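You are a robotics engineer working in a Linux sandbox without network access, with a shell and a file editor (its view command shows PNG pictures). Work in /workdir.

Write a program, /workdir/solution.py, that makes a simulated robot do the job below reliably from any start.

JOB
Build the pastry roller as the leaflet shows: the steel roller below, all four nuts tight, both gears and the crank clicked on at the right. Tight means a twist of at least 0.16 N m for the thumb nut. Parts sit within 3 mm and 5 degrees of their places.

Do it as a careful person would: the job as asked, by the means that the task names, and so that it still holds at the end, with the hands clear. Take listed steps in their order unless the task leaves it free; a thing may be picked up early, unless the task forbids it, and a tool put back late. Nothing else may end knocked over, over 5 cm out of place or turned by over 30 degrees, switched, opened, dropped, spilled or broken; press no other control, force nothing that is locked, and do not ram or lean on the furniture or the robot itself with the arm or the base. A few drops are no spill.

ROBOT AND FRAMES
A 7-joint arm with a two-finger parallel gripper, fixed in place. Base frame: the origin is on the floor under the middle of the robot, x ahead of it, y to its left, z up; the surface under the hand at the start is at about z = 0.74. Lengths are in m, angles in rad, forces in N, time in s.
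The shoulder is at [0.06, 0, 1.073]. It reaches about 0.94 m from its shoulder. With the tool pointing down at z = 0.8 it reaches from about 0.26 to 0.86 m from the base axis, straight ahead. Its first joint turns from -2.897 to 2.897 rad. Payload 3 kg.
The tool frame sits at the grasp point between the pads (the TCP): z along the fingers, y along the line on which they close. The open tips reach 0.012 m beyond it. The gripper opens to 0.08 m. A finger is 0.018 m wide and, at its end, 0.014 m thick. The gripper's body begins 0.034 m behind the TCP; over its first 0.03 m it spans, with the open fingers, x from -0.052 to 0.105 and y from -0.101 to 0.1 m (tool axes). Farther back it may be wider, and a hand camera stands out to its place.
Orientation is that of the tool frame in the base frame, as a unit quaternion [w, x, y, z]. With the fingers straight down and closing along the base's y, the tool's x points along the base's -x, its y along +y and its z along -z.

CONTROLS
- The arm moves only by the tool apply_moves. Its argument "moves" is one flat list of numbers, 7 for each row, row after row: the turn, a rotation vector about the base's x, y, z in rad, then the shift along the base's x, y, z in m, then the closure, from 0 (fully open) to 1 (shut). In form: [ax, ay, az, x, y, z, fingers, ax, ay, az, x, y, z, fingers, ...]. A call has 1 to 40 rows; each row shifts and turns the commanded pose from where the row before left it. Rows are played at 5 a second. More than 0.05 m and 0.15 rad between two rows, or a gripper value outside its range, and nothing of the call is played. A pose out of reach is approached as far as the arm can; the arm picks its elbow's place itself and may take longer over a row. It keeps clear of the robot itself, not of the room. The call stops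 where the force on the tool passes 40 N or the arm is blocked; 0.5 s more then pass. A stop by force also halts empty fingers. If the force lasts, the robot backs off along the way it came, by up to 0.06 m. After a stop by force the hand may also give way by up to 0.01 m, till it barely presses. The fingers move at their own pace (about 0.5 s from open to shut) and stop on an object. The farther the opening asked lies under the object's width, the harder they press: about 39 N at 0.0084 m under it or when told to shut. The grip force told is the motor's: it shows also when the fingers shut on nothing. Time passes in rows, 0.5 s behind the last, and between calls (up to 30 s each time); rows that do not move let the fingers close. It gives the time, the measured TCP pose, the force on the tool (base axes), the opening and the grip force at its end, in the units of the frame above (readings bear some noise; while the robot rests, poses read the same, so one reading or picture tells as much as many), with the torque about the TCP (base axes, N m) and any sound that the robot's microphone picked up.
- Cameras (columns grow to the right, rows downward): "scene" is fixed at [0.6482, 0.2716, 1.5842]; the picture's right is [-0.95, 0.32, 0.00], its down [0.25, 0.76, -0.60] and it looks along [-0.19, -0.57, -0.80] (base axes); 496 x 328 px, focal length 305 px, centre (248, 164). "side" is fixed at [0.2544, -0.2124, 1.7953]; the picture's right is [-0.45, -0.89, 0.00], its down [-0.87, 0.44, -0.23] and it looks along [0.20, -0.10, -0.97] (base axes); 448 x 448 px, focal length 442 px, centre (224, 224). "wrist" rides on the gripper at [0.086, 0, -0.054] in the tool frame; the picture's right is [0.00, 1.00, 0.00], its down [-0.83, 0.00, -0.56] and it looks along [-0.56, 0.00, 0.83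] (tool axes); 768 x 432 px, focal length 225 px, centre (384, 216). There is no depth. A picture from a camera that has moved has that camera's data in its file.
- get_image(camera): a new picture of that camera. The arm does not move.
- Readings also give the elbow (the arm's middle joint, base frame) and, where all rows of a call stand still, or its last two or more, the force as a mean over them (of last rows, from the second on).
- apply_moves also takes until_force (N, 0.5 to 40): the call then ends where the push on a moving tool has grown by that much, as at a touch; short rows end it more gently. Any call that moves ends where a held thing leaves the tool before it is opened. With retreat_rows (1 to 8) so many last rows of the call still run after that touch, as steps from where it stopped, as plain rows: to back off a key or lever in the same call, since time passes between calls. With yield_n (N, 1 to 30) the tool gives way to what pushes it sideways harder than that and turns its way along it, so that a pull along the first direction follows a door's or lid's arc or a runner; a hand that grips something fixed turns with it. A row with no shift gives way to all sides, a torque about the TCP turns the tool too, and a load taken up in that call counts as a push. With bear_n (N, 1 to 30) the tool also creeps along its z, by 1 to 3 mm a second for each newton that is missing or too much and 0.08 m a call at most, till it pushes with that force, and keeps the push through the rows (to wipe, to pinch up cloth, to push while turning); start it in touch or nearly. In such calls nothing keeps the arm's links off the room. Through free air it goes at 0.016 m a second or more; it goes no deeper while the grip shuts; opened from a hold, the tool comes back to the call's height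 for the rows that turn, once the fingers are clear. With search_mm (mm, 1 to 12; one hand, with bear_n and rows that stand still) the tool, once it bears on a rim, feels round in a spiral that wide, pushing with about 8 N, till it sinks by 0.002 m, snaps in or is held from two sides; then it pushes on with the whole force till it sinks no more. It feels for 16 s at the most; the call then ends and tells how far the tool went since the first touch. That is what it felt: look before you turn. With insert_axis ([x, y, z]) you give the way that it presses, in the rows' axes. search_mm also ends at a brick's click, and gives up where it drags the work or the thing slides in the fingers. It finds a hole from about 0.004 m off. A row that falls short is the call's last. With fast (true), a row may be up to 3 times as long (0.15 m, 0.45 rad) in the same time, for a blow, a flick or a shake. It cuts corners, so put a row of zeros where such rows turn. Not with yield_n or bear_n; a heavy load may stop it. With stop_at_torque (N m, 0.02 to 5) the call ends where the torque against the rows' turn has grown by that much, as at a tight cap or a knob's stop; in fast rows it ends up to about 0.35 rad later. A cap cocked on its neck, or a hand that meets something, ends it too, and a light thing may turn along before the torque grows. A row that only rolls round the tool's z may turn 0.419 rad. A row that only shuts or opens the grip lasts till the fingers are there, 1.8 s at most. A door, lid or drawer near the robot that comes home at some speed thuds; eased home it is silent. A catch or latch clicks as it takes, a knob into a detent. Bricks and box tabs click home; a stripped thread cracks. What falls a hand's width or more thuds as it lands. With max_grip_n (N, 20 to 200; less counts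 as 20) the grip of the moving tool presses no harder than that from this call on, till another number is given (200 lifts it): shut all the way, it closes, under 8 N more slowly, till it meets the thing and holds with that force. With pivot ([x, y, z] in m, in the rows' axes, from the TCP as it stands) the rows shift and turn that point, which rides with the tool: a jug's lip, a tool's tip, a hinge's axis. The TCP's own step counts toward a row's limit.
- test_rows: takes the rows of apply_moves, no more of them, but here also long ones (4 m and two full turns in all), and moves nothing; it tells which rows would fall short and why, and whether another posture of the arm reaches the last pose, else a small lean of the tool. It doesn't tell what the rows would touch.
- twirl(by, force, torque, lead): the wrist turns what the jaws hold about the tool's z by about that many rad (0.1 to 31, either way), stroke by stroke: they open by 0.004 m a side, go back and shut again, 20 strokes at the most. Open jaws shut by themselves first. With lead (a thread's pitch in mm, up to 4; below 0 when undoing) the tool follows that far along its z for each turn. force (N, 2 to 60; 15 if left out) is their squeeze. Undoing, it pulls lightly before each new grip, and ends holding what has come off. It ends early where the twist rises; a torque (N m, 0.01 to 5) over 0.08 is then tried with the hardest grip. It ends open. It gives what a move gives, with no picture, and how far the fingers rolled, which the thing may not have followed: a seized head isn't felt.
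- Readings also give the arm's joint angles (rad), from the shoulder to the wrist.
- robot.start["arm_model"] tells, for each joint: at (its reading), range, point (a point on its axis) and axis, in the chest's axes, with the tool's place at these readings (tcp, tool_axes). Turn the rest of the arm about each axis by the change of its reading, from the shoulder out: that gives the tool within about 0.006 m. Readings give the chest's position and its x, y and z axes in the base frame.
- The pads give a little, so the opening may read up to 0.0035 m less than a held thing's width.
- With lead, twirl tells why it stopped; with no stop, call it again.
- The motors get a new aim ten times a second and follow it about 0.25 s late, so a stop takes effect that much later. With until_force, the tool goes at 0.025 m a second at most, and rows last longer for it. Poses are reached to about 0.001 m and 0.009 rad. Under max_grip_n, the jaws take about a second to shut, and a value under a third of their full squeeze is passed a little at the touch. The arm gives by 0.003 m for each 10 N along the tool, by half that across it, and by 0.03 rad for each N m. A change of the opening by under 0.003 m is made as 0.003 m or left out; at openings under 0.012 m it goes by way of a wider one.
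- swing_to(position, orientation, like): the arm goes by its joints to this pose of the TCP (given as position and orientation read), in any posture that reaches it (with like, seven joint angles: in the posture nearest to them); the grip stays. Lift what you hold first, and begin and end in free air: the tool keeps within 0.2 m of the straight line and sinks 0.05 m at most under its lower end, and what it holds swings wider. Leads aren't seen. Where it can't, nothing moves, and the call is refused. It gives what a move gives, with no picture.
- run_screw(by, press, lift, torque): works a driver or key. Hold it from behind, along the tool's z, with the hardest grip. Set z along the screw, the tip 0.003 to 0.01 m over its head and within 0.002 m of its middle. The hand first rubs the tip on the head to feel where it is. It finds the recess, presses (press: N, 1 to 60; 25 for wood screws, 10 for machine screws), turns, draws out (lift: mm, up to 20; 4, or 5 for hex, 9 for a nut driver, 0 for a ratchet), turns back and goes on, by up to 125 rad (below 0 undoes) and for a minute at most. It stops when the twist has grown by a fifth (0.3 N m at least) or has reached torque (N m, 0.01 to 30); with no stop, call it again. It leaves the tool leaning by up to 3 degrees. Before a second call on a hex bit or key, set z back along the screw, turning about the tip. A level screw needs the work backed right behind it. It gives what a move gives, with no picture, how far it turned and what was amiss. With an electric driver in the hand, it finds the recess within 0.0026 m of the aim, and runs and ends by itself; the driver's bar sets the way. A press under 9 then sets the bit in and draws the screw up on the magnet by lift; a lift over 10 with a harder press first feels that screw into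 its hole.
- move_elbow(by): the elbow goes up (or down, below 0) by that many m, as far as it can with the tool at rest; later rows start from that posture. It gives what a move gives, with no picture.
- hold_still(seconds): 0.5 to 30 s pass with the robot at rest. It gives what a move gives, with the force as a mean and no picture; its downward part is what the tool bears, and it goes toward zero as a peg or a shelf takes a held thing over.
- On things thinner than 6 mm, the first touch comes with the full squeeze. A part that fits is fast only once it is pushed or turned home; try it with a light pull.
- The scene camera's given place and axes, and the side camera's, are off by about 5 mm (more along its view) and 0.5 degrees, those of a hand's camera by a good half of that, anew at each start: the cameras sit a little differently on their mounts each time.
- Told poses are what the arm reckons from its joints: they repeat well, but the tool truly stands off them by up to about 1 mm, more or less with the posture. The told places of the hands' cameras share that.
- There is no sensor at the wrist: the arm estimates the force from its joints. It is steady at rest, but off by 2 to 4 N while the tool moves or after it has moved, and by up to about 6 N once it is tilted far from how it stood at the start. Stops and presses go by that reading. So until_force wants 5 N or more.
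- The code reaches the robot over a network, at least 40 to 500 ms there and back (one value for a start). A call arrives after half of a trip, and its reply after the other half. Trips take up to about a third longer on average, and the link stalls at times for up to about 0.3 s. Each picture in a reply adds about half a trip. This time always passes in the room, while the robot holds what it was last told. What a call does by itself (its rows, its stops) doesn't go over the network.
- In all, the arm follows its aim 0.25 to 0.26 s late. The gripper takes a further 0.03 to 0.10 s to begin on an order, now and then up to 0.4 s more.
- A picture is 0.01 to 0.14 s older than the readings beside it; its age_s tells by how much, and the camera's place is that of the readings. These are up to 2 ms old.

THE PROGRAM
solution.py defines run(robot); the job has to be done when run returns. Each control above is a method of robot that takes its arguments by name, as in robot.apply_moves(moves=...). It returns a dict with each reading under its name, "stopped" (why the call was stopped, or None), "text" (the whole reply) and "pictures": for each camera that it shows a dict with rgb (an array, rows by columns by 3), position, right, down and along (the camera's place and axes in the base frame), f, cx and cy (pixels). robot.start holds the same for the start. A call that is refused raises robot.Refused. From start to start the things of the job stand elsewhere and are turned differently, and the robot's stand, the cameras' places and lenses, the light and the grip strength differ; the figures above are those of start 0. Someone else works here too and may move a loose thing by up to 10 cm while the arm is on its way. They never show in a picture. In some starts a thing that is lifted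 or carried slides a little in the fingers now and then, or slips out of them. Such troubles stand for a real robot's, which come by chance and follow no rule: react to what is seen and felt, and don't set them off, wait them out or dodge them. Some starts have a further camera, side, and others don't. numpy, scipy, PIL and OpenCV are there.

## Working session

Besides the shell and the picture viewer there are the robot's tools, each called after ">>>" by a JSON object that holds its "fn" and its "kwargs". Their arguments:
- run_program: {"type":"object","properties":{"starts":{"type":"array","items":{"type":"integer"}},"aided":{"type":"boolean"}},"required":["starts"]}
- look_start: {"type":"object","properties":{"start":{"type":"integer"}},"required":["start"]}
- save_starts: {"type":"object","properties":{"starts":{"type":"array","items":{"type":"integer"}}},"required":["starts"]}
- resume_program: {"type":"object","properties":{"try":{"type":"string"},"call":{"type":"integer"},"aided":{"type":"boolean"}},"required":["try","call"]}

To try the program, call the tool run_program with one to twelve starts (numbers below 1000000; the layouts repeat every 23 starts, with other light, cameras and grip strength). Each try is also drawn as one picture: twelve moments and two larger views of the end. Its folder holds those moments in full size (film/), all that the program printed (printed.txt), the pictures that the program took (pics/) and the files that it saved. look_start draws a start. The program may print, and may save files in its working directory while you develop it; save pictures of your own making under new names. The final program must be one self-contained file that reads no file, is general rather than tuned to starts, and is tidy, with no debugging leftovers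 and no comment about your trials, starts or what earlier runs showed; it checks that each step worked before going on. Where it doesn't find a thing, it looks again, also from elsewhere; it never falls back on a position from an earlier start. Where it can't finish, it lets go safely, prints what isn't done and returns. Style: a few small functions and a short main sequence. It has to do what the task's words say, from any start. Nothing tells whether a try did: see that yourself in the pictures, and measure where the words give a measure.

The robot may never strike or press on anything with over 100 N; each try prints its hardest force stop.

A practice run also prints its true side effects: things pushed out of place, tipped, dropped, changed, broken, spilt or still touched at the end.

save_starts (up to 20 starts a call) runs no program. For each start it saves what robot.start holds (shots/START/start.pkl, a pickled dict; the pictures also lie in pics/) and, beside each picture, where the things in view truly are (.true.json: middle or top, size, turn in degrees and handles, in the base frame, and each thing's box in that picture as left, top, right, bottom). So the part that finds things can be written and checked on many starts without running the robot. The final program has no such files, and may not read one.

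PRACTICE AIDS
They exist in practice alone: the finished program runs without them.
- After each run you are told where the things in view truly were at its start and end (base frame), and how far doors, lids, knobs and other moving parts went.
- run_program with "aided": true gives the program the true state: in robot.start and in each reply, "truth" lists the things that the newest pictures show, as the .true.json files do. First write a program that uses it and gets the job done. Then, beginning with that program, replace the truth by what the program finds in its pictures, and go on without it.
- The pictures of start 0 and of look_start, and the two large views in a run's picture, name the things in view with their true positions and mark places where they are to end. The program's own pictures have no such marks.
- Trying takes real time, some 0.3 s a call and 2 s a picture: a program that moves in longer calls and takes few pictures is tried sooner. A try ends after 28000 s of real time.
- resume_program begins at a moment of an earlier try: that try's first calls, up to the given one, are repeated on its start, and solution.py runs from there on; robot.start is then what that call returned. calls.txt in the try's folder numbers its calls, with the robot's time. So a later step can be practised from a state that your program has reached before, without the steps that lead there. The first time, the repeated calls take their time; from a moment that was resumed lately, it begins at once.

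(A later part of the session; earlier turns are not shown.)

View /workdir/tmp/m_side0.png

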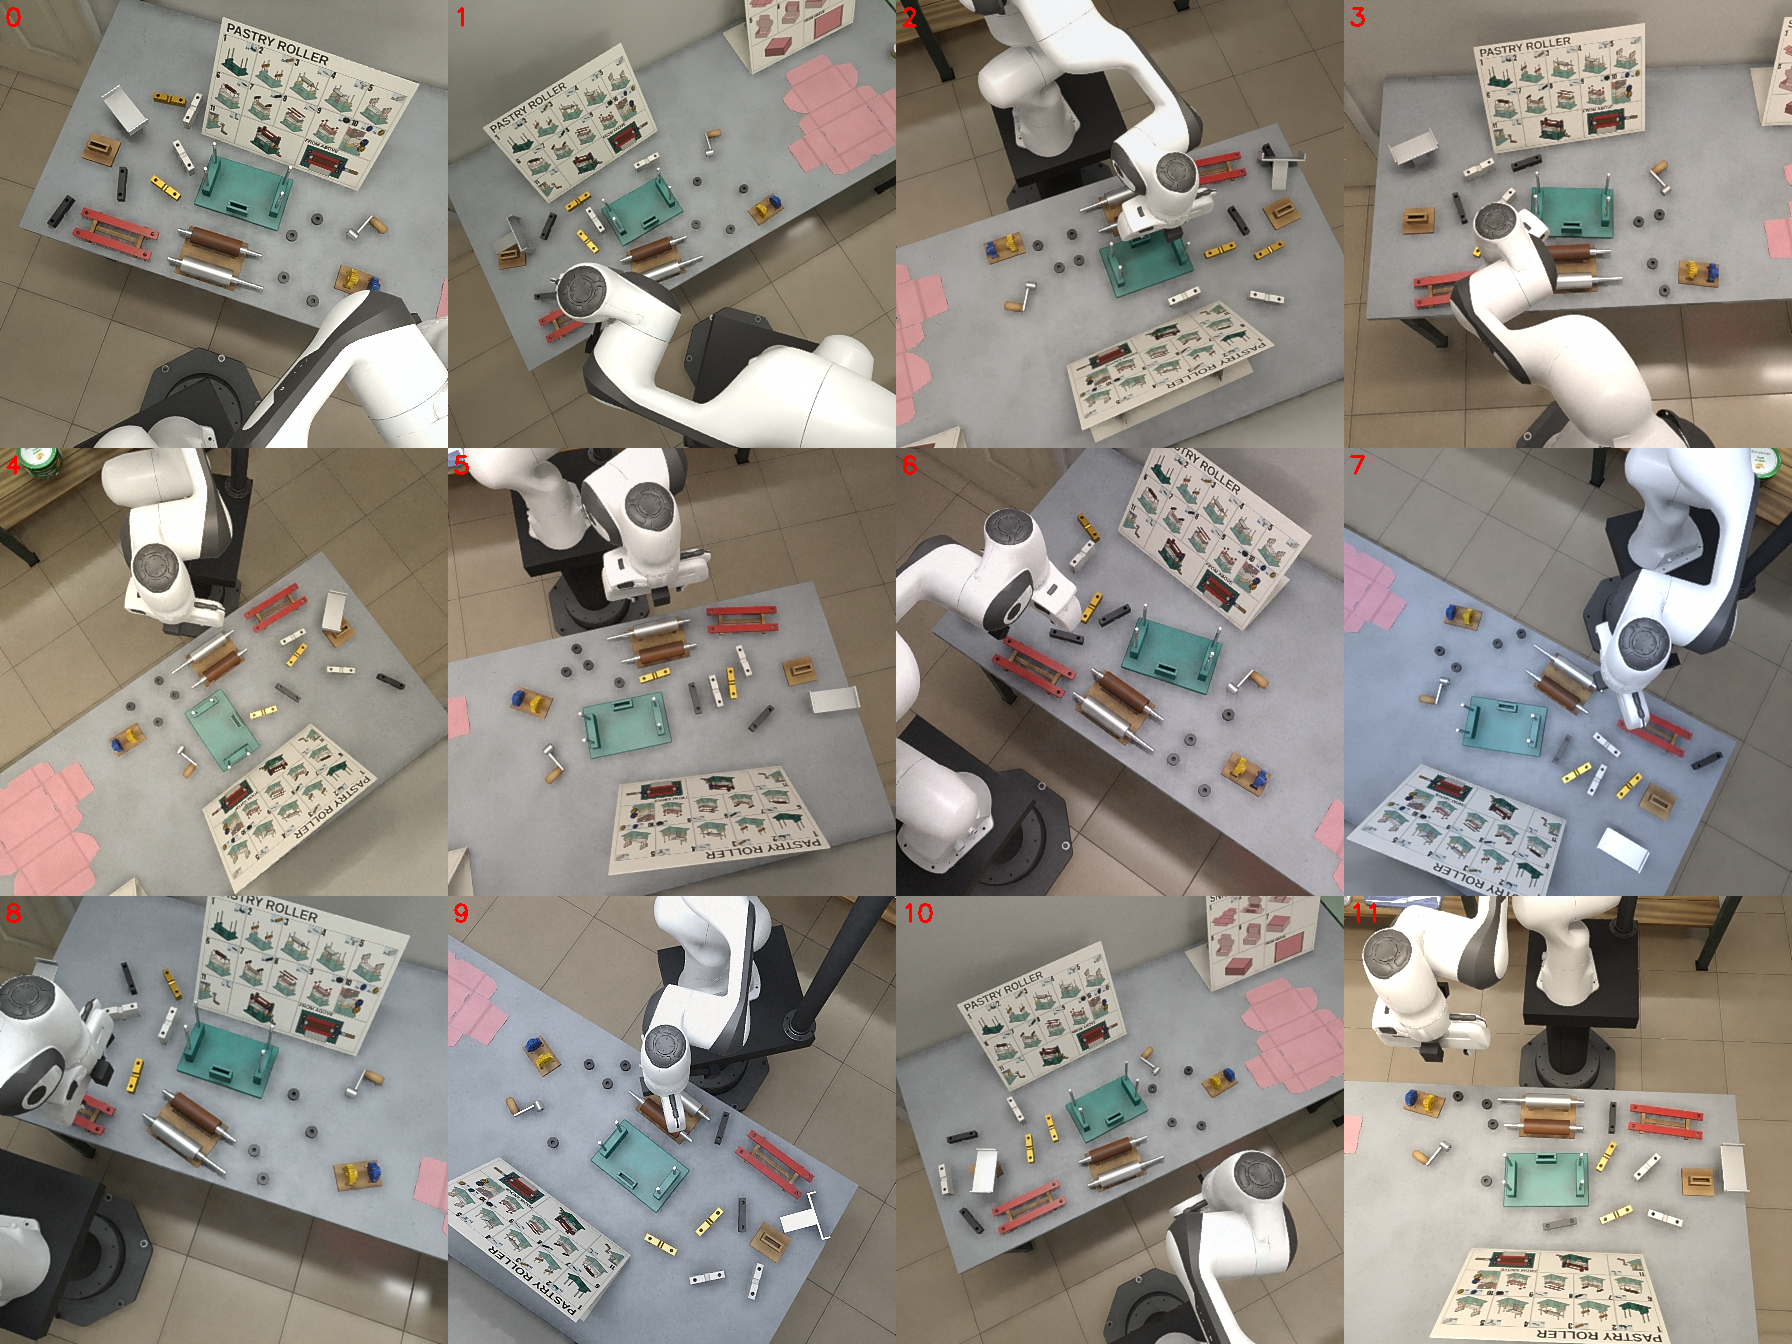

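View /workdir/tmp/m_side1.png

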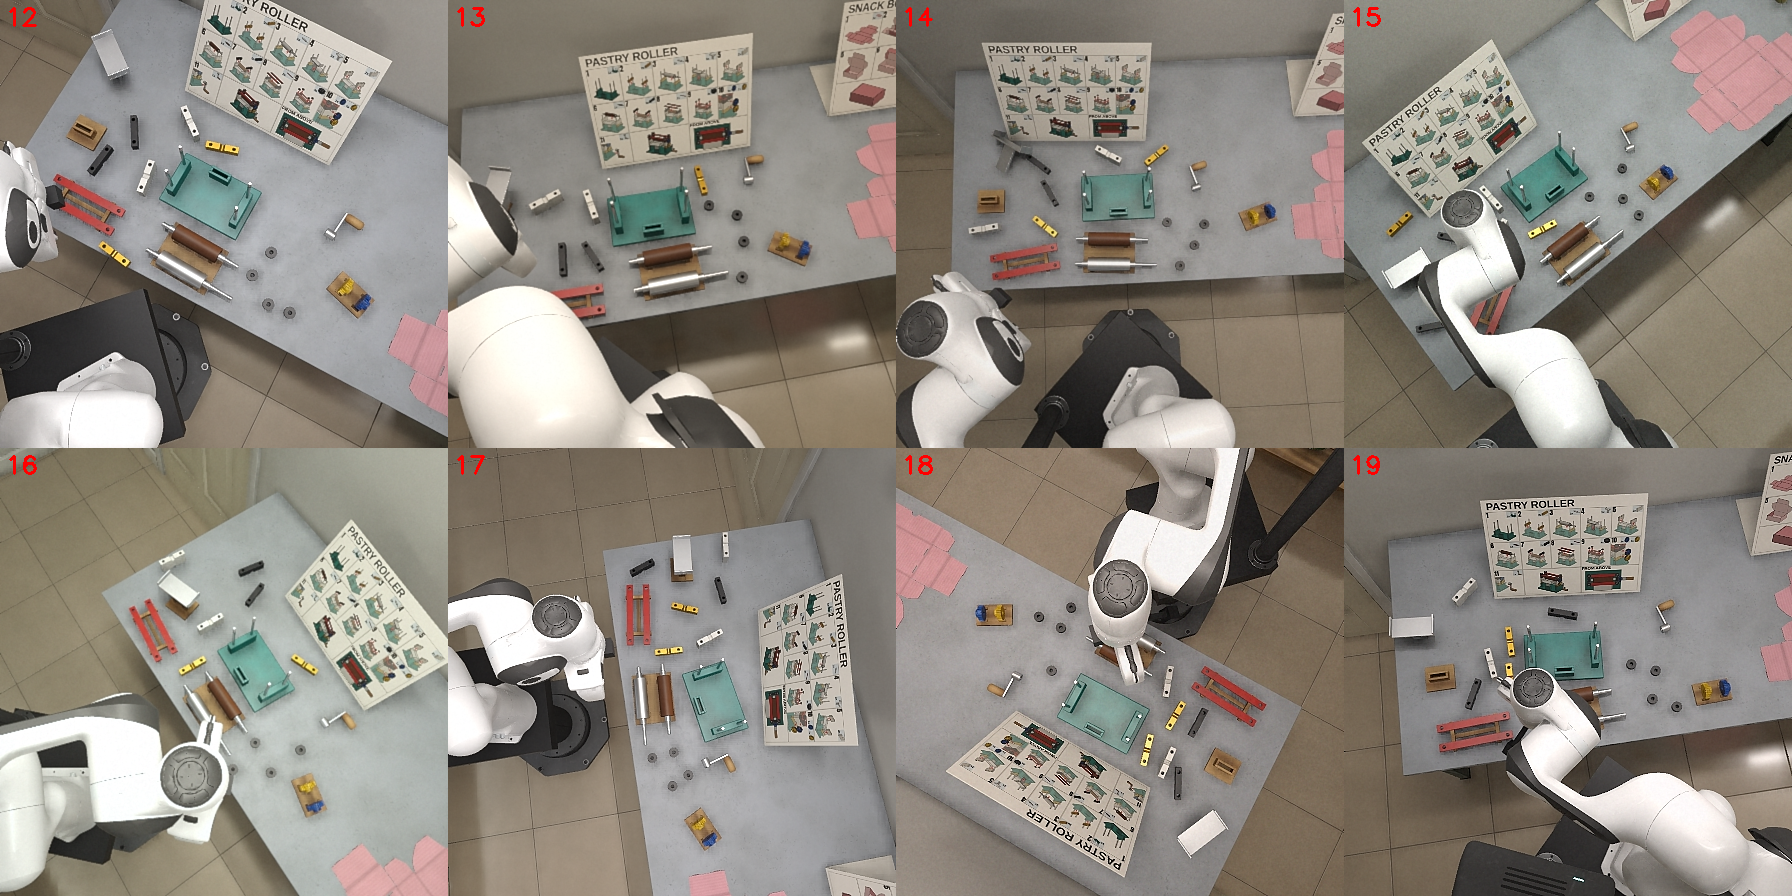

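View /workdir/tmp/m_scene0.png

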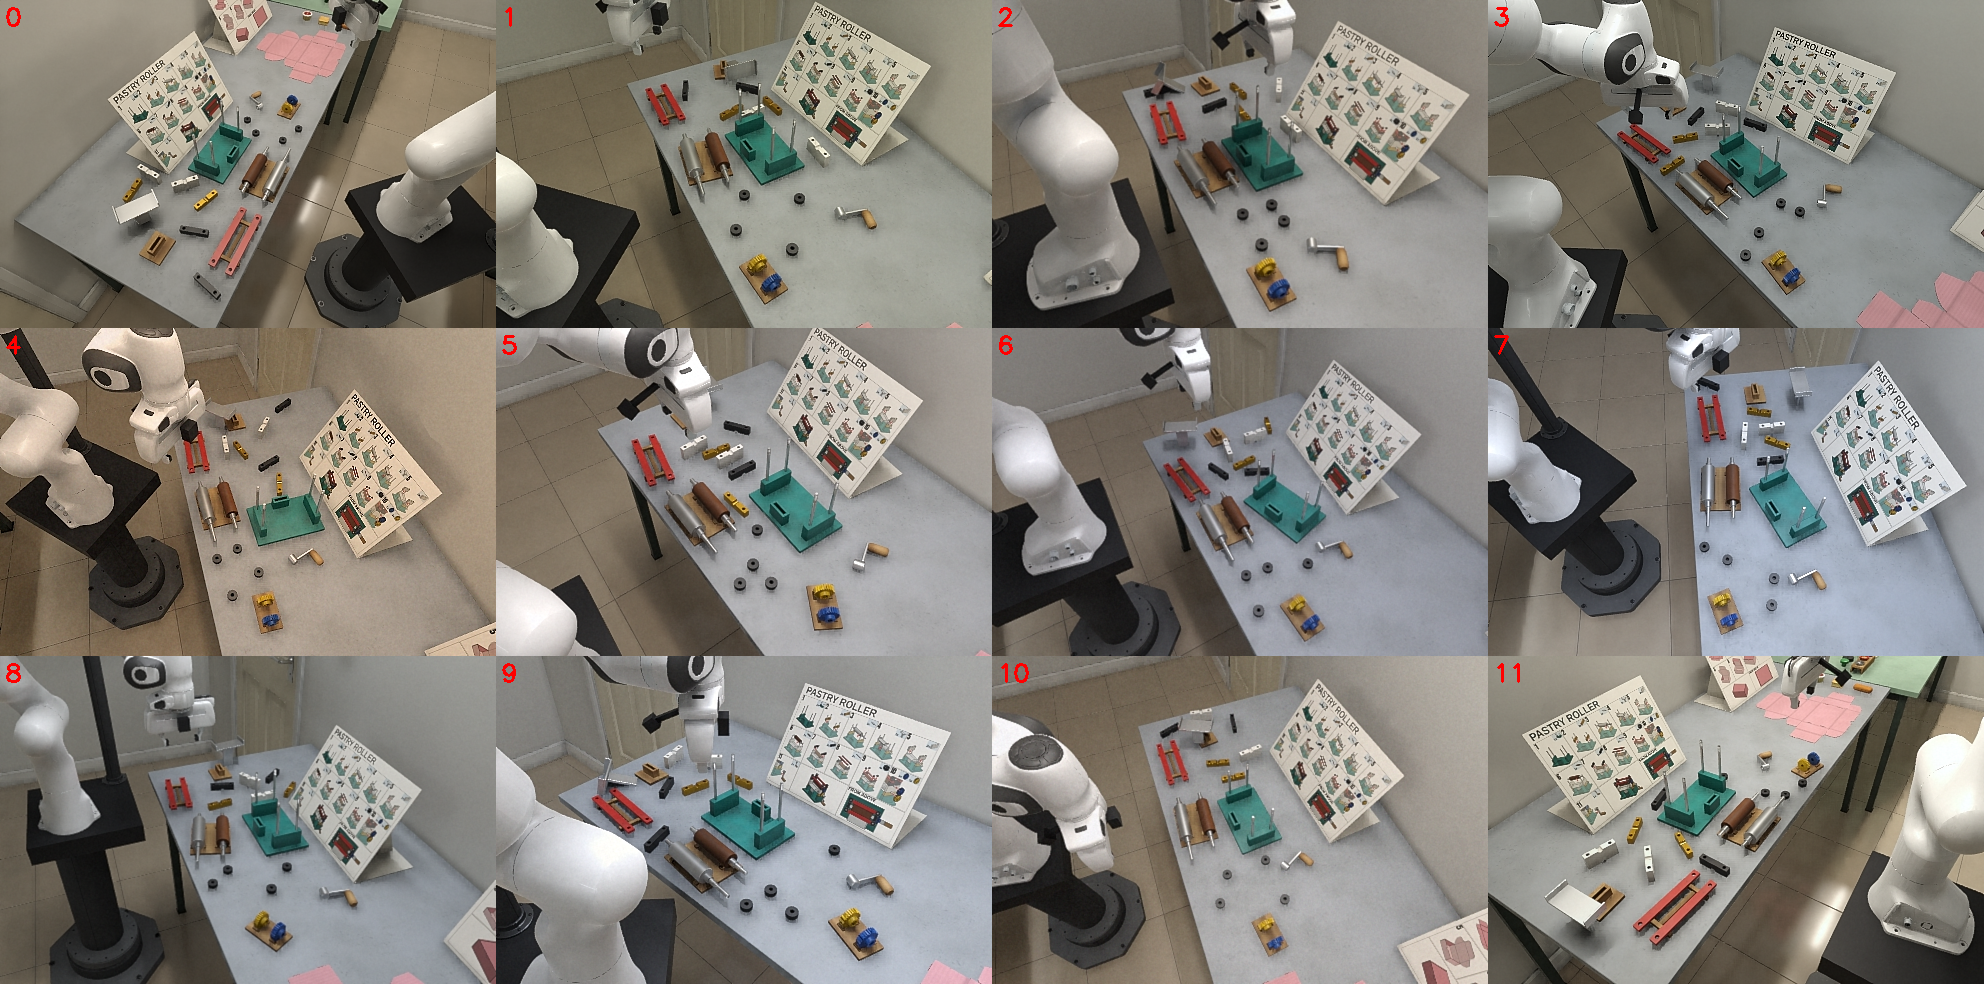

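>>> {"fn": "save_starts", "kwargs": {"starts": [20,21,22,23,24,25,26,27,28,29,30,31,32,33,34,35,36,37,38,39]}}

```text
shots/20: start.pkl, pics/000_scene.true.json, pics/000_wrist.true.json, pics/000_side.true.json
shots/21: start.pkl, pics/000_scene.true.json, pics/000_wrist.true.json, pics/000_side.true.json
shots/22: start.pkl, pics/000_scene.true.json, pics/000_wrist.true.json, pics/000_side.true.json
shots/23: start.pkl, pics/000_scene.true.json, pics/000_wrist.true.json, pics/000_side.true.json
shots/24: start.pkl, pics/000_scene.true.json, pics/000_wrist.true.json, pics/000_side.true.json
shots/25: start.pkl, pics/000_scene.true.json, pics/000_wrist.true.json, pics/000_side.true.json
shots/26: start.pkl, pics/000_scene.true.json, pics/000_wrist.true.json, pics/000_side.true.json
shots/27: start.pkl, pics/000_scene.true.json, pics/000_wrist.true.json, pics/000_side.true.json
shots/28: start.pkl, pics/000_scene.true.json, pics/000_wrist.true.json, pics/000_side.true.json
shots/29: start.pkl, pics/000_scene.true.json, pics/000_wrist.true.json, pics/000_side.true.json
shots/30: start.pkl, pics/000_scene.true.json, pics/000_wrist.true.json, pics/000_side.true.json
shots/31: start.pkl, pics/000_scene.true.json, pics/000_wrist.true.json, pics/000_side.true.json
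shots/32: start.pkl, pics/000_scene.true.json, pics/000_wrist.true.json, pics/000_side.true.json
shots/33: start.pkl, pics/000_scene.true.json, pics/000_wrist.true.json, pics/000_side.true.json
shots/34: start.pkl, pics/000_scene.true.json, pics/000_wrist.true.json, pics/000_side.true.json
shots/35: start.pkl, pics/000_scene.true.json, pics/000_wrist.true.json, pics/000_side.true.json
shots/36: start.pkl, pics/000_scene.true.json, pics/000_wrist.true.json, pics/000_side.true.json
shots/37: start.pkl, pics/000_scene.true.json, pics/000_wrist.true.json, pics/000_side.true.json
shots/38: start.pkl, pics/000_scene.true.json, pics/000_wrist.true.json, pics/000_side.true.json
shots/39: start.pkl, pics/000_scene.true.json, pics/000_wrist.true.json, pics/000_side.true.json
```

```bash
cd /workdir; cat > tmp/tri.py <<'E'
import pickle, numpy as np
s=pickle.load(open('shots/0/start.pkl','rb'))
def ray(p,u,v):
    d=p['along']+p['right']*(u-p['cx'])/p['f']+p['down']*(v-p['cy'])/p['f']; return p['position'],d/np.linalg.norm(d)
def tri(rs):
    A=sum(np.eye(3)-np.outer(d,d) for o,d in rs); b=sum((np.eye(3)-np.outer(d,d))@o for o,d in rs); return np.linalg.solve(A,b)
P=s['pictures']
for a,b in [((222,17),(107,94)),((420,82),(194,31)),((358,190),(236,108)),((201,134),(161,170))]:
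    print(tri([ray(P['side'],*a),ray(P['scene'],*b)]))
E
python3 tmp/tri.py
python3 - <<'E'
import json,glob,numpy as np,pickle
for i in range(40):
    T={}
    for f in glob.glob(f'/workdir/shots/{i}/pics/*.true.json'):
        for t in json.load(open(f))['things']:
            T[(t['name'],tuple(t['centre']))]=t
    b=[t for t in T.values() if t['name']=='roller base'][0]
    ft=[t for t in T.values() if t['name']=='feed table']
    s=pickle.load(open(f'/workdir/shots/{i}/start.pkl','rb'))
    print(i,b['centre'],b['yaw'],[(t['centre'],t['yaw'],t['tilt'],t['foot_top_z'],round(np.hypot(t['centre'][0]-.06,t['centre'][1]),3)) for t in ft], max(round(np.hypot(t['centre'][0]-.06,t['centre'][1]),3) for t in T.values()),min(round(np.hypot(t['centre'][0]-.06,t['centre'][1]),3) for t in T.values()), s['chest position'][2])
E
```

```text
[ 0.80763367 -0.48638308  1.01656258]
[ 0.50389472 -0.77975409  0.99311474]
[ 0.3979605  -0.67435288  0.68911676]
[ 0.72390416 -0.38285771  0.74653452]
0 [0.518, -0.405, 0.826] -135.0 [([0.804, -0.23, 0.792], 11.0, 0, [0.74, 0.844], np.float64(0.779))] 0.841 0.397 1.073
1 [0.408, 0.51, 0.826] -44.0 [([0.209, 0.867, 0.762], -137.0, 81, [0.727, 0.797], np.float64(0.88))] 0.88 0.43 1.0729
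2 [0.502, 0.13, 0.826] -90.0 [([0.396, 0.558, 0.77], 69.0, 57, [0.719, 0.821], np.float64(0.651))] 0.744 0.284 1.0731
3 [0.464, -0.452, 0.826] -139.0 [([0.865, -0.29, 0.792], 69.0, 0, [0.74, 0.844], np.float64(0.856))] 0.856 0.418 1.0729
4 [0.638, 0.254, 0.826] -136.0 [([0.238, 0.522, 0.792], 178.0, 0, [0.74, 0.844], np.float64(0.552))] 0.819 0.372 1.073
5 [0.679, 0.069, 0.826] -92.0 [([0.747, 0.585, 0.792], -96.0, 0, [0.74, 0.844], np.float64(0.902))] 0.902 0.385 1.0729
6 [0.628, -0.2, 0.826] -74.0 [([0.473, 0.231, 0.792], 156.0, 0, [0.74, 0.844], np.float64(0.473))] 0.758 0.33 1.0729
7 [0.617, 0.405, 0.826] -24.0 [([0.405, 0.778, 0.792], -45.0, 0, [0.74, 0.844], np.float64(0.851))] 0.851 0.458 1.0729
8 [0.345, 0.588, 0.826] -1.0 [([-0.123, 0.599, 0.792], -84.0, 0, [0.74, 0.844], np.float64(0.626))] 0.802 0.337 1.073
9 [0.333, 0.449, 0.826] 129.0 [([-0.033, 0.67, 0.757], -87.0, 74, [0.717, 0.798], np.float64(0.676))] 0.788 0.315 1.0729
10 [0.752, -0.128, 0.826] -87.0 [([0.697, 0.249, 0.802], -27.0, 0, [0.75, 0.854], np.float64(0.684))] 0.845 0.497 1.0729
11 [0.654, -0.032, 0.826] -87.0 [([0.623, 0.421, 0.792], 1.0, 0, [0.74, 0.844], np.float64(0.703))] 0.731 0.39 1.0731
12 [0.384, 0.384, 0.826] 134.0 [([0.252, 0.775, 0.792], 97.0, 0, [0.74, 0.844], np.float64(0.798))] 0.798 0.305 1.073
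13 [0.475, 0.305, 0.826] -45.0 [([0.28, 0.632, 0.802], -151.0, 0, [0.75, 0.854], np.float64(0.669))] 0.669 0.328 1.073
14 [0.404, 0.447, 0.826] -45.0 [([0.275, 0.779, 0.766], -81.0, 68, [0.71, 0.823], np.float64(0.808))] 0.808 0.36 1.073
15 [0.411, 0.641, 0.826] -1.0 [([-0.026, 0.656, 0.792], -5.0, 0, [0.74, 0.844], np.float64(0.662))] 0.804 0.444 1.073
16 [0.461, 0.454, 0.826] -49.0 [([0.203, 0.622, 0.802], -28.0, 0, [0.75, 0.854], np.float64(0.638))] 0.852 0.405 1.0729
17 [0.665, -0.069, 0.826] -81.0 [([0.639, 0.367, 0.802], -97.0, 0, [0.75, 0.854], np.float64(0.686))] 0.836 0.39 1.0727
18 [0.404, 0.484, 0.826] 136.0 [([0.248, 0.833, 0.792], -160.0, 0, [0.74, 0.844], np.float64(0.854))] 0.854 0.361 1.073
19 [0.313, 0.473, 0.826] -50.0 [([0.12, 0.831, 0.792], -50.0, 0, [0.74, 0.844], np.float64(0.833))] 0.844 0.345 1.073
20 [0.429, 0.4, 0.826] -40.0 [([0.074, 0.605, 0.792], -42.0, 0, [0.74, 0.844], np.float64(0.605))] 0.768 0.323 1.0728
21 [0.521, 0.451, 0.826] -57.0 [([0.301, 0.847, 0.792], -44.0, 0, [0.74, 0.844], np.float64(0.881))] 0.881 0.424 1.073
22 [0.22, 0.552, 0.826] 0.0 [([-0.239, 0.519, 0.792], -105.0, 0, [0.74, 0.844], np.float64(0.599))] 0.741 0.358 1.073
23 [0.518, -0.405, 0.826] -135.0 [([0.804, -0.23, 0.792], 11.0, 0, [0.74, 0.844], np.float64(0.779))] 0.841 0.397 1.073
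24 [0.408, 0.51, 0.826] -44.0 [([0.209, 0.867, 0.762], -137.0, 81, [0.727, 0.797], np.float64(0.88))] 0.88 0.43 1.073
25 [0.502, 0.13, 0.826] -90.0 [([0.396, 0.558, 0.77], 69.0, 57, [0.719, 0.821], np.float64(0.651))] 0.744 0.284 1.0731
26 [0.464, -0.452, 0.826] -139.0 [([0.865, -0.29, 0.792], 69.0, 0, [0.74, 0.844], np.float64(0.856))] 0.856 0.418 1.0729
27 [0.638, 0.254, 0.826] -136.0 [([0.238, 0.522, 0.792], 178.0, 0, [0.74, 0.844], np.float64(0.552))] 0.819 0.372 1.073
28 [0.679, 0.069, 0.826] -92.0 [([0.747, 0.585, 0.792], -96.0, 0, [0.74, 0.844], np.float64(0.902))] 0.902 0.385 1.0729
29 [0.628, -0.2, 0.826] -74.0 [([0.473, 0.231, 0.792], 156.0, 0, [0.74, 0.844], np.float64(0.473))] 0.758 0.33 1.0729
30 [0.617, 0.405, 0.826] -24.0 [([0.405, 0.778, 0.792], -45.0, 0, [0.74, 0.844], np.float64(0.851))] 0.851 0.458 1.0729
31 [0.345, 0.588, 0.826] -1.0 [([-0.123, 0.599, 0.792], -84.0, 0, [0.74, 0.844], np.float64(0.626))] 0.802 0.337 1.073
32 [0.333, 0.449, 0.826] 129.0 [([-0.033, 0.67, 0.757], -87.0, 74, [0.717, 0.798], np.float64(0.676))] 0.788 0.315 1.0729
33 [0.752, -0.128, 0.826] -87.0 [([0.697, 0.249, 0.802], -27.0, 0, [0.75, 0.854], np.float64(0.684))] 0.845 0.497 1.0729
34 [0.654, -0.032, 0.826] -87.0 [([0.623, 0.421, 0.792], 1.0, 0, [0.74, 0.844], np.float64(0.703))] 0.731 0.39 1.073
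35 [0.384, 0.384, 0.826] 134.0 [([0.252, 0.775, 0.792], 97.0, 0, [0.74, 0.844], np.float64(0.798))] 0.798 0.305 1.0728
36 [0.475, 0.305, 0.826] -45.0 [([0.28, 0.632, 0.802], -151.0, 0, [0.75, 0.854], np.float64(0.669))] 0.669 0.328 1.0729
37 [0.404, 0.447, 0.826] -45.0 [([0.275, 0.779, 0.766], -81.0, 68, [0.71, 0.823], np.float64(0.808))] 0.808 0.36 1.0731
38 [0.411, 0.642, 0.826] -1.0 [([-0.027, 0.656, 0.792], -5.0, 0, [0.74, 0.844], np.float64(0.662))] 0.804 0.444 1.073
39 [0.461, 0.454, 0.826] -49.0 [([0.203, 0.622, 0.802], -28.0, 0, [0.75, 0.854], np.float64(0.638))] 0.852 0.405 1.0731
```

```bash
cd /workdir; cat > tmp/explib.py <<'E'
import numpy as np, pickle, cv2
from scipy.spatial.transform import Rotation as Rot
CAM_P=np.array([0.086,0,-0.054]); CAM_R=np.array([[0,1,0],[-0.8273,0,-0.5618],[-0.5618,0,0.8273]]).T
def quat(R): return [float(v) for v in Rot.from_matrix(R).as_quat(scalar_first=True)]
def rmat(q): return Rot.from_quat(q,scalar_first=True).as_matrix()
def down(yaw):
    c,s=np.cos(yaw),np.sin(yaw)
    return np.array([[-c,-s,0],[-s,c,0],[0,0,-1.]]).T
class A:
    def __init__(s,robot):
        s.r=robot; s.last=robot.start; s.p=np.array(s.last['position']); s.R=rmat(s.last['orientation']); s.g=0; s.n=0
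    def go(s,p,R=None,g=None,step=0.04,**kw):
        R=s.R if R is None else R; g=s.g if g is None else g
        d=np.array(p)-s.p; rv=Rot.from_matrix(R@s.R.T).as_rotvec()
        n=int(max(1,np.ceil(np.linalg.norm(d)/step),np.ceil(np.linalg.norm(rv)/0.14)))
        rows=[list(rv/n)+list(d/n)+[g]]*n
        while rows:
            s.last=s.r.apply_moves(moves=[float(v) for r in rows[:40] for v in r],**kw); rows=rows[40:]
        s.g=g; s.p=np.array(s.last['position']); s.R=rmat(s.last['orientation'])
        print('go',np.round(p,4),'->',s.last['position'],s.last['stopped'],s.last['force'],s.last['width'],s.last['joint angles'])
        return s.last
    def snap(s,cam='wrist'):
        r=s.r.get_image(camera=cam); return r
    def view(s,target,along,dist):
        along=np.array(along,float); along/=np.linalg.norm(along)
        right=np.cross(along,[0,0,1.]); right/=np.linalg.norm(right); dn=np.cross(along,right)
        R=np.array([right,dn,along]).T@CAM_R.T
        return np.array(target)-along*dist-R@CAM_P,R
E
cat tmp/explib.py > solution.py; cat >> solution.py <<'E'
def run(robot):
    a=A(robot)
    print(robot.start.keys())
    print([m for m in dir(robot) if not m.startswith('_')])
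    TL=np.array([0.8076,-0.4864,1.0166]); BL=np.array([0.724,-0.383,0.7465]); ex=np.array([-0.72,-0.69,0]); 
    up=TL-BL; n=np.cross(ex,up); n/=np.linalg.norm(n); print(n)
    a.go([0.4,-0.35,1.12],down(np.radians(-45)))
    r=a.snap(); print(r['text']); print(r.keys()); 
    for h,u,d in [(0.6,0.22,0.27),(0.75,0.08,0.16),(0.75,0.22,0.16),(0.75,0.36,0.16),(0.5,0.36,0.17),(0.5,0.22,0.17),(0.5,0.08,0.17)]:
        p,R=a.view(BL+h*up+u*ex,-n*1+np.array([0,0,-0.3]),d)
        a.go(p,R); r=a.snap()
    print(a.last['text'])
    a.go(a.p+[0,0,0.05])
E
```

```text
(no output)
```

>>> {"fn": "run_program", "kwargs": {"starts": [0], "aided": true}}

```text
start 0: the program ran to its end; ended at 17 s after 17 calls; force stops 1, the hardest at 40 N; side effects: none; picture: runs/004_start0/film.png
truly, at the start (base frame, m): roller base middle [0.518, -0.405, 0.826], turned -135.0 degrees; bottom bearing middle [0.612, -0.235, 0.751], turned -64.0 degrees; bottom bearing middle [0.826, -0.346, 0.751], turned 141.0 degrees; double bearing middle [0.66, -0.31, 0.761], turned -87.0 degrees; double bearing middle [0.764, -0.385, 0.761], turned -140.0 degrees; bearing cover middle [0.67, -0.144, 0.752], turned -119.0 degrees; bearing cover middle [0.672, 0.017, 0.752], turned -148.0 degrees; steel roller middle [0.367, -0.251, 0.768], turned 136.0 degrees; wooden roller middle [0.427, -0.293, 0.768], turned 136.0 degrees; feed table middle [0.804, -0.23, 0.792], turned 11.0 degrees; cross bar middle [0.542, -0.062, 0.756], turned -135.0 degrees; cross bar middle [0.579, -0.099, 0.756], turned -135.0 degrees; yellow gear middle [0.212, -0.531, 0.768], turned 133.0 degrees; blue gear middle [0.174, -0.566, 0.768], turned 133.0 degrees; thumb nut middle [0.288,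 -0.392, 0.748], turned 125.0 degrees; thumb nut middle [0.209, -0.427, 0.748], turned -31.0 degrees
truly, at the end (base frame, m): roller base middle [0.518, -0.405, 0.826], turned -135.0 degrees; bottom bearing middle [0.612, -0.235, 0.751], turned -64.0 degrees; bottom bearing middle [0.826, -0.346, 0.751], turned 141.0 degrees; double bearing middle [0.66, -0.31, 0.761], turned -87.0 degrees; double bearing middle [0.764, -0.385, 0.761], turned -140.0 degrees; bearing cover middle [0.67, -0.144, 0.752], turned -119.0 degrees; bearing cover middle [0.672, 0.017, 0.752], turned -148.0 degrees; steel roller middle [0.367, -0.251, 0.768], turned 136.0 degrees; wooden roller middle [0.427, -0.293, 0.768], turned 136.0 degrees; feed table middle [0.804, -0.23, 0.792], turned 11.0 degrees; cross bar middle [0.542, -0.062, 0.756], turned -135.0 degrees; cross bar middle [0.579, -0.099, 0.756], turned -135.0 degrees; yellow gear middle [0.212, -0.531, 0.768], turned 133.0 degrees; blue gear middle [0.174, -0.566, 0.768], turned 133.0 degrees; thumb nut middle [0.288, -0.392, 0.748], turned 125.0 degrees; thumb nut middle [0.209, -0.427, 0.748], turned -31.0 degrees
dict_keys(['stopped', 'text', 't', 'position', 'orientation', 'force', 'torque', 'width', 'finger_force', 'joint angles', 'elbow', 'chest position', 'chest axes', 'truth', 'pictures', 'arm_model'])
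['Refused', 'start']
[-0.62118987  0.64819813  0.44041155]
go [ 0.4  -0.35  1.12] -> [0.4002, -0.3491, 1.12] None [0.6, 1.4, 0.6] 0.08 [-1.293, -0.241, 0.459, 2.18, 0.112, 1.18, -0.103]
taken
dict_keys(['stopped', 'text', 'taken', 'truth', 'pictures'])
go [ 0.5033 -0.4795  0.9897] -> [0.4943, -0.4695, 1.0011] None [-0.7, -2.4, 2.5] 0.08 [-1.042, 0.213, 0.26, 2.286, -2.861, 0.84, -0.042]
go [ 0.6754 -0.4597  0.9602] -> [0.6758, -0.4592, 0.9596] None [-1.8, -3.4, 2.6] 0.08 [-0.668, 0.6, 0.061, 1.787, -2.861, 0.744, -0.227]
go [ 0.5746 -0.5563  0.9602] -> [0.6588, -0.4749, 0.9596] None [-0.4, -2.4, 2.0] 0.08 [0.101, 0.829, -0.846, 1.759, -2.854, 0.609, 0.38]
go [ 0.4738 -0.6529  0.9602] -> [0.6505, -0.4825, 0.9595] None [-0.4, -3.2, 3.1] 0.08 [0.159, 0.895, -0.935, 1.759, -2.868, 0.593, 0.483]
go [ 0.4475 -0.6215  0.8991] -> [0.6478, -0.4852, 0.9581] None [-0.6, -4.5, 2.1] 0.08 [0.143, 0.881, -0.92, 1.77, -2.864, 0.616, 0.469]
go [ 0.5483 -0.5249  0.8991] -> [0.6439, -0.4863, 0.9552] None [-0.6, -3.9, 2.1] 0.08 [0.145, 0.887, -0.922, 1.78, -2.855, 0.625, 0.463]
go [ 0.6491 -0.4283  0.8991] -> [0.6453, -0.4629, 0.9347] stopped in row 3: the force on the tool passed its limit at 40 N (the readings are from after the stop); the commanded pose is now the measured one [0.2, -1.0, 0.5] 0.08 [0.19, 0.897, -0.913, 1.831, -2.798, 0.667, 0.431]
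t: 15.5
position: [0.6453, -0.4629, 0.9347]
orientation: [0.273, 0.674, -0.294, 0.62]
force: [0.2, -1.0, 0.5]
torque: [0.3, -0.03, 0.39]
width: 0.08
finger_force: 0.1
joint angles: [0.19, 0.897, -0.913, 1.831, -2.798, 0.667, 0.431]
elbow: [0.3461, -0.0119, 1.2311]
joints allow a turn about the tool's z of: [2.094, -4.887]
the wrist leant on something, up to 21 N
chest position: [-0.0, -0.0, 1.073]
chest axes: [[1.0, 0.0, 0.0001], [0.0, 1.0, 0.0001], [-0.0001, -0.0001, 1.0]]
stops so far: 1, the hardest at 40 N
stopped in row 3: the force on the tool passed its limit at 40 N (the readings are from after the stop); the commanded pose is now the measured one
go [ 0.6453 -0.4629  0.9847] -> [0.645, -0.4626, 0.9843] None [-0.9, -2.8, 2.4] 0.08 [0.215, 0.796, -0.953, 1.84, -2.855, 0.599, 0.408]
```

```bash
cd /workdir; sed -i 's/right=np.cross(along,\[0,0,1.\])/right=-np.cross(along,[0,0,1.])/' tmp/explib.py; cat tmp/explib.py > solution.py; cat >> solution.py <<'E'
def run(robot):
    a=A(robot)
    TL=np.array([0.8076,-0.4864,1.0166]); BL=np.array([0.724,-0.383,0.7465]); ex=np.array([-0.72,-0.69,0]); 
    up=TL-BL; n=np.cross(ex,up); n/=np.linalg.norm(n); print(n)
    a.go([0.4,-0.35,1.12],down(np.radians(-45)))
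    r=a.snap()
    for h,u,d in [(0.7,0.22,0.25),(0.8,0.08,0.15),(0.8,0.22,0.15),(0.8,0.36,0.15),(0.55,0.36,0.15),(0.55,0.22,0.15),(0.55,0.08,0.15),(0.4,0.08,0.16),(0.4,0.22,0.17),(0.4,0.34,0.17)]:
        p,R=a.view(BL+h*up+u*ex,-n*1+np.array([0,0,-0.3]),d)
        print('clear',(p-BL)@n)
        a.go(p,R); r=a.snap()
    print(a.last['text'])
    a.go(a.p+[0,0,0.05])
E
```

```text
(no output)
```

>>> {"fn": "run_program", "kwargs": {"starts": [0], "aided": true}}

```text
start 0: the program ran to its end; ended at 23 s after 23 calls; force stops 0; side effects: none; picture: runs/005_start0/film.png
truly, at the start (base frame, m): roller base middle [0.518, -0.405, 0.826], turned -135.0 degrees; bottom bearing middle [0.612, -0.235, 0.751], turned -64.0 degrees; bottom bearing middle [0.826, -0.346, 0.751], turned 141.0 degrees; double bearing middle [0.66, -0.31, 0.761], turned -87.0 degrees; double bearing middle [0.764, -0.385, 0.761], turned -140.0 degrees; bearing cover middle [0.67, -0.144, 0.752], turned -119.0 degrees; bearing cover middle [0.672, 0.017, 0.752], turned -148.0 degrees; steel roller middle [0.367, -0.251, 0.768], turned 136.0 degrees; wooden roller middle [0.427, -0.293, 0.768], turned 136.0 degrees; feed table middle [0.804, -0.23, 0.792], turned 11.0 degrees; cross bar middle [0.542, -0.062, 0.756], turned -135.0 degrees; cross bar middle [0.579, -0.099, 0.756], turned -135.0 degrees; yellow gear middle [0.212, -0.531, 0.768], turned 133.0 degrees; blue gear middle [0.174, -0.566, 0.768], turned 133.0 degrees; thumb nut middle [0.288, -0.392, 0.748], turned 125.0 degrees; thumb nut middle [0.209, -0.427, 0.748], turned -31.0 degrees
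truly, at the end (base frame, m): roller base middle [0.518, -0.405, 0.826], turned -135.0 degrees; bottom bearing middle [0.612, -0.235, 0.751], turned -64.0 degrees; bottom bearing middle [0.826, -0.346, 0.751], turned 141.0 degrees; double bearing middle [0.66, -0.31, 0.761], turned -87.0 degrees; double bearing middle [0.764, -0.385, 0.761], turned -140.0 degrees; bearing cover middle [0.67, -0.144, 0.752], turned -119.0 degrees; bearing cover middle [0.672, 0.017, 0.752], turned -148.0 degrees; steel roller middle [0.367, -0.251, 0.768], turned 136.0 degrees; wooden roller middle [0.427, -0.293, 0.768], turned 136.0 degrees; feed table middle [0.804, -0.23, 0.792], turned 11.0 degrees; cross bar middle [0.542, -0.062, 0.756], turned -135.0 degrees; cross bar middle [0.579, -0.099, 0.756], turned -135.0 degrees; yellow gear middle [0.212, -0.531, 0.768], turned 133.0 degrees; blue gear middle [0.174, -0.566, 0.768], turned 133.0 degrees; thumb nut middle [0.288, -0.392, 0.748], turned 125.0 degrees; thumb nut middle [0.209, -0.427, 0.748], turned -31.0 degrees
[-0.62118987  0.64819813  0.44041155]
go [ 0.4  -0.35  1.12] -> [0.4002, -0.3491, 1.12] None [0.6, 1.4, 0.6] 0.08 [-1.293, -0.241, 0.459, 2.18, 0.112, 1.18, -0.103]
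clear 0.14330233521578
go [ 0.5583 -0.5385  1.067 ] -> [0.5573, -0.5396, 1.0675] None [0.3, 0.5, 1.4] 0.08 [-1.218, 0.48, 0.476, 1.553, -0.267, 0.885, 0.129]
clear 0.046017563972749524
go [ 0.7208 -0.5079  1.0303] -> [0.7216, -0.5083, 1.031] None [0.1, 0.6, 0.2] 0.08 [-0.827, 0.935, 0.368, 0.859, -0.384, 1.115, 0.288]
clear 0.046017563972749566
go [ 0.62   -0.6045  1.0303] -> [0.6196, -0.6046, 1.0287] None [0.3, 0.1, 1.2] 0.08 [-1.056, 0.871, 0.415, 0.997, -0.361, 1.047, 0.12]
clear 0.04601756397274955
go [ 0.5192 -0.7011  1.0303] -> [0.521, -0.7001, 1.031] None [1.4, 1.2, 1.9] 0.08 [-1.18, 0.972, 0.394, 0.803, -0.3, 1.131, -0.099]
clear 0.0460175639727496
go [ 0.4983 -0.6753  0.9628] -> [0.4974, -0.6763, 0.963] None [0.0, -1.4, 1.3] 0.08 [-1.3, 0.846, 0.436, 1.229, -0.332, 0.857, -0.052]
clear 0.046017563972749614
go [ 0.5991 -0.5787  0.9628] -> [0.5979, -0.5784, 0.9621] None [-0.1, -0.4, 2.4] 0.08 [-1.114, 0.771, 0.4, 1.349, -0.372, 0.798, 0.175]
clear 0.04601756397274949
go [ 0.6999 -0.4821  0.9628] -> [0.7, -0.4827, 0.9633] None [0.5, -2.1, 1.1] 0.08 [-0.909, 0.822, 0.398, 1.248, -0.438, 0.867, 0.377]
clear 0.05574604109705262
go [ 0.682  -0.461   0.9287] -> [0.682, -0.4602, 0.9289] None [0.2, -0.6, 2.6] 0.08 [-0.929, 0.763, 0.384, 1.445, -0.45, 0.731, 0.429]
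clear 0.06547451822135571
go [ 0.5759 -0.552   0.935 ] -> [0.5773, -0.552, 0.9347] None [0.5, -1.2, 2.4] 0.08 [-1.166, 0.703, 0.422, 1.552, -0.396, 0.677, 0.209]
clear 0.06547451822135571
go [ 0.4895 -0.6348  0.935 ] -> [0.4893, -0.6352, 0.9356] None [0.7, 0.4, 1.3] 0.08 [-1.319, 0.735, 0.422, 1.494, -0.328, 0.7, -0.009]
t: 21.5
position: [0.4893, -0.6352, 0.9356]
orientation: [0.131, 0.388, 0.911, -0.054]
force: [0.7, 0.4, 1.3]
torque: [0.05, 0.1, -0.06]
width: 0.08
finger_force: 0.1
joint angles: [-1.319, 0.735, 0.422, 1.494, -0.328, 0.7, -0.009]
elbow: [0.159, -0.2512, 1.2569]
joints allow a turn about the tool's z of: [2.618, -4.014]
chest position: [0.0001, 0.0001, 1.073]
chest axes: [[1.0, 0.0, 0.0], [0.0, 1.0, 0.0], [0.0, 0.0, 1.0]]
go [ 0.4893 -0.6352  0.9856] -> [0.4887, -0.6345, 0.9843] None [0.6, 0.0, 1.6] 0.08 [-1.351, 0.677, 0.469, 1.471, -0.325, 0.789, -0.009]
```

```bash
cd /workdir; ls runs/005_start0 runs/005_start0/pics; cat runs/005_start0/calls.txt | head; python3 - <<'E'
import cv2,glob
fs=sorted(glob.glob('runs/005_start0/pics/*wrist.png'))
print(fs)
for i,f in enumerate(fs):
    im=cv2.imread(f)[::-1,::-1]
    cv2.imwrite(f'tmp/leaf{i}.png',cv2.resize(im,None,fx=2.4,fy=2.4,interpolation=cv2.INTER_CUBIC))
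E
```

```text
runs/005_start0:
calls.txt
film
film.png
pics
printed.txt
solution.py

runs/005_start0/pics:
000_scene.json
000_scene.png
000_side.json
000_side.png
000_wrist.json
000_wrist.png
002_wrist.json
002_wrist.png
004_wrist.json
004_wrist.png
007_wrist.json
007_wrist.png
009_wrist.json
009_wrist.png
011_wrist.json
011_wrist.png
014_wrist.json
014_wrist.png
016_wrist.json
016_wrist.png
018_wrist.json
018_wrist.png
020_wrist.json
020_wrist.png
023_wrist.json
023_wrist.png
025_wrist.json
025_wrist.png
1 2.5 s apply_moves
2 2.6 s get_image
3 4.7 s apply_moves
4 4.8 s get_image
5 7.2 s apply_moves
6 7.3 s get_image
7 9.6 s apply_moves
8 9.7 s get_image
9 12.0 s apply_moves
10 12.1 s get_image
['runs/005_start0/pics/000_wrist.png', 'runs/005_start0/pics/002_wrist.png', 'runs/005_start0/pics/004_wrist.png', 'runs/005_start0/pics/007_wrist.png', 'runs/005_start0/pics/009_wrist.png', 'runs/005_start0/pics/011_wrist.png', 'runs/005_start0/pics/014_wrist.png', 'runs/005_start0/pics/016_wrist.png', 'runs/005_start0/pics/018_wrist.png', 'runs/005_start0/pics/020_wrist.png', 'runs/005_start0/pics/023_wrist.png', 'runs/005_start0/pics/025_wrist.png']
```

View /workdir/tmp/leaf2.png

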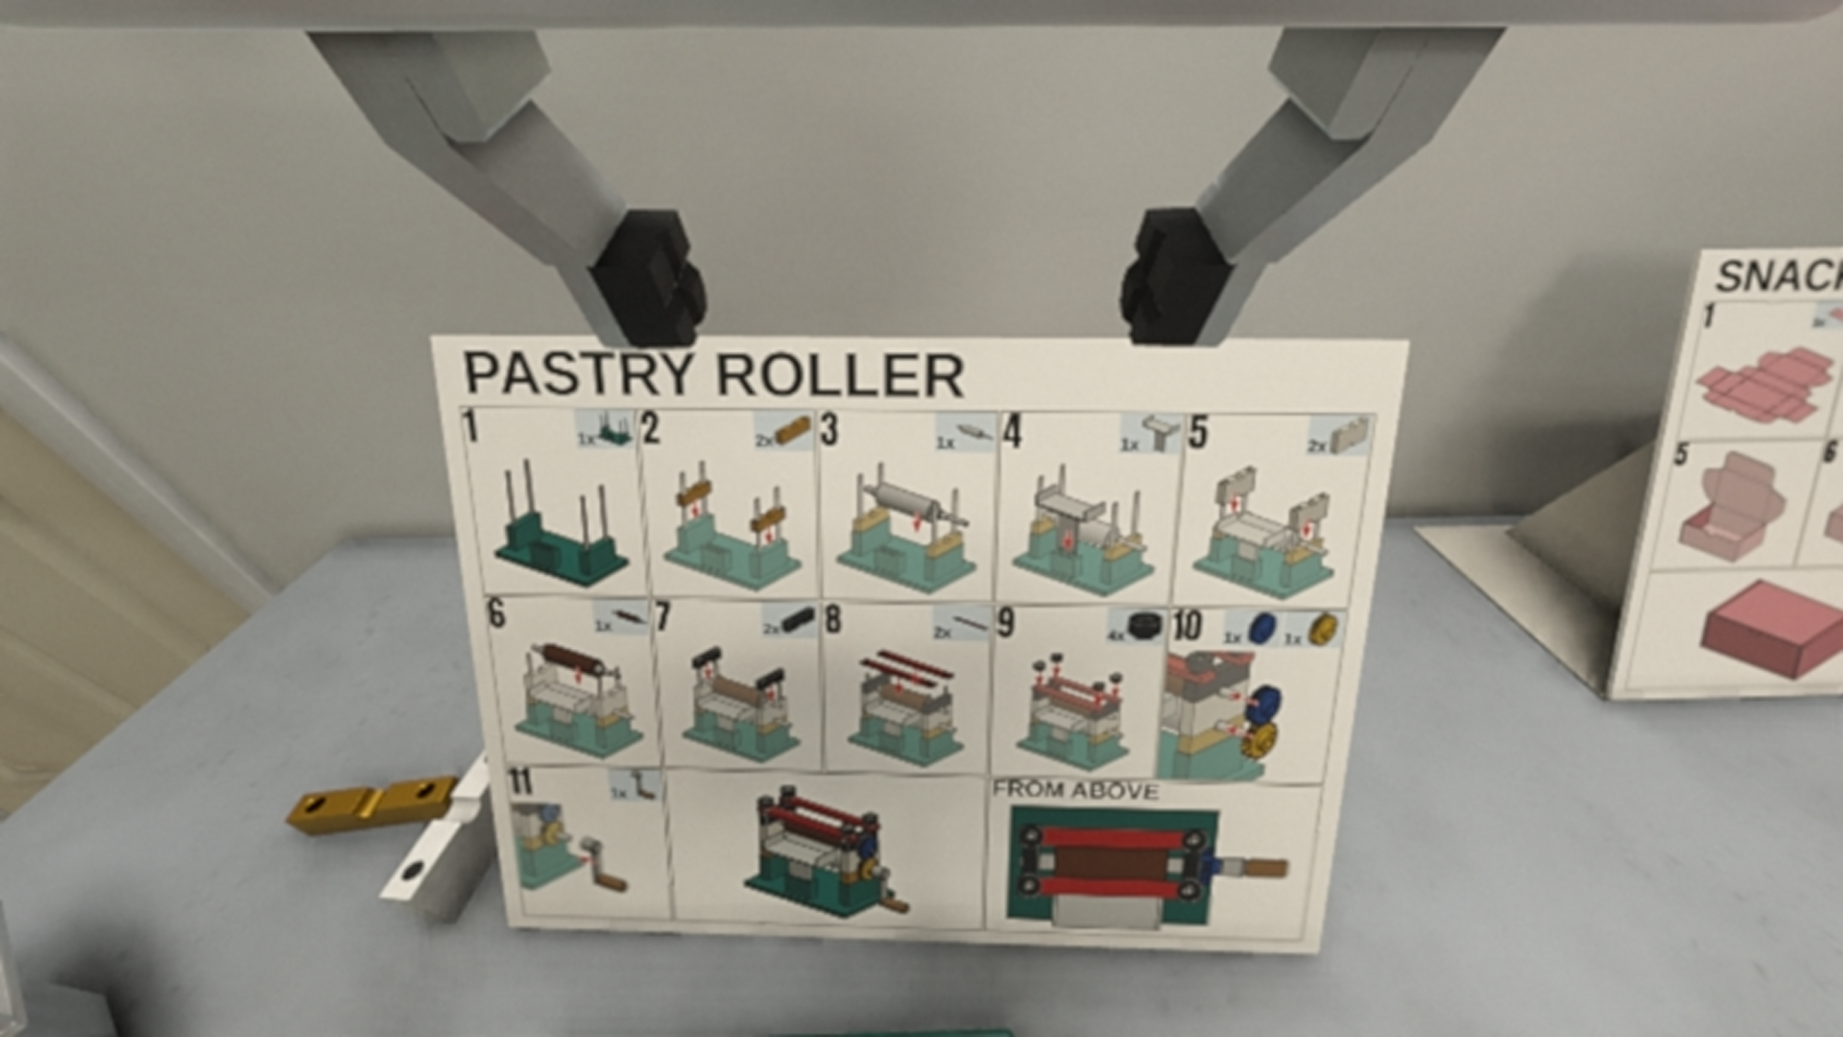

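```bash
cd /workdir; python3 - <<'E'
import cv2,glob
fs=sorted(glob.glob('runs/005_start0/pics/*wrist.png'))
ims=[cv2.imread(f)[::-1,::-1] for f in fs]
import numpy as np
def c(i): return cv2.resize(ims[i][130:432,150:620],None,fx=2.1,fy=2.1,interpolation=cv2.INTER_CUBIC)
cv2.imwrite('tmp/a.png',np.vstack([np.hstack([c(3),c(4)]),np.hstack([c(8),c(7)])]))
cv2.imwrite('tmp/b.png',np.vstack([np.hstack([c(5),c(6)]),np.hstack([c(9),c(11)])]))
E
```

```text
(no output)
```

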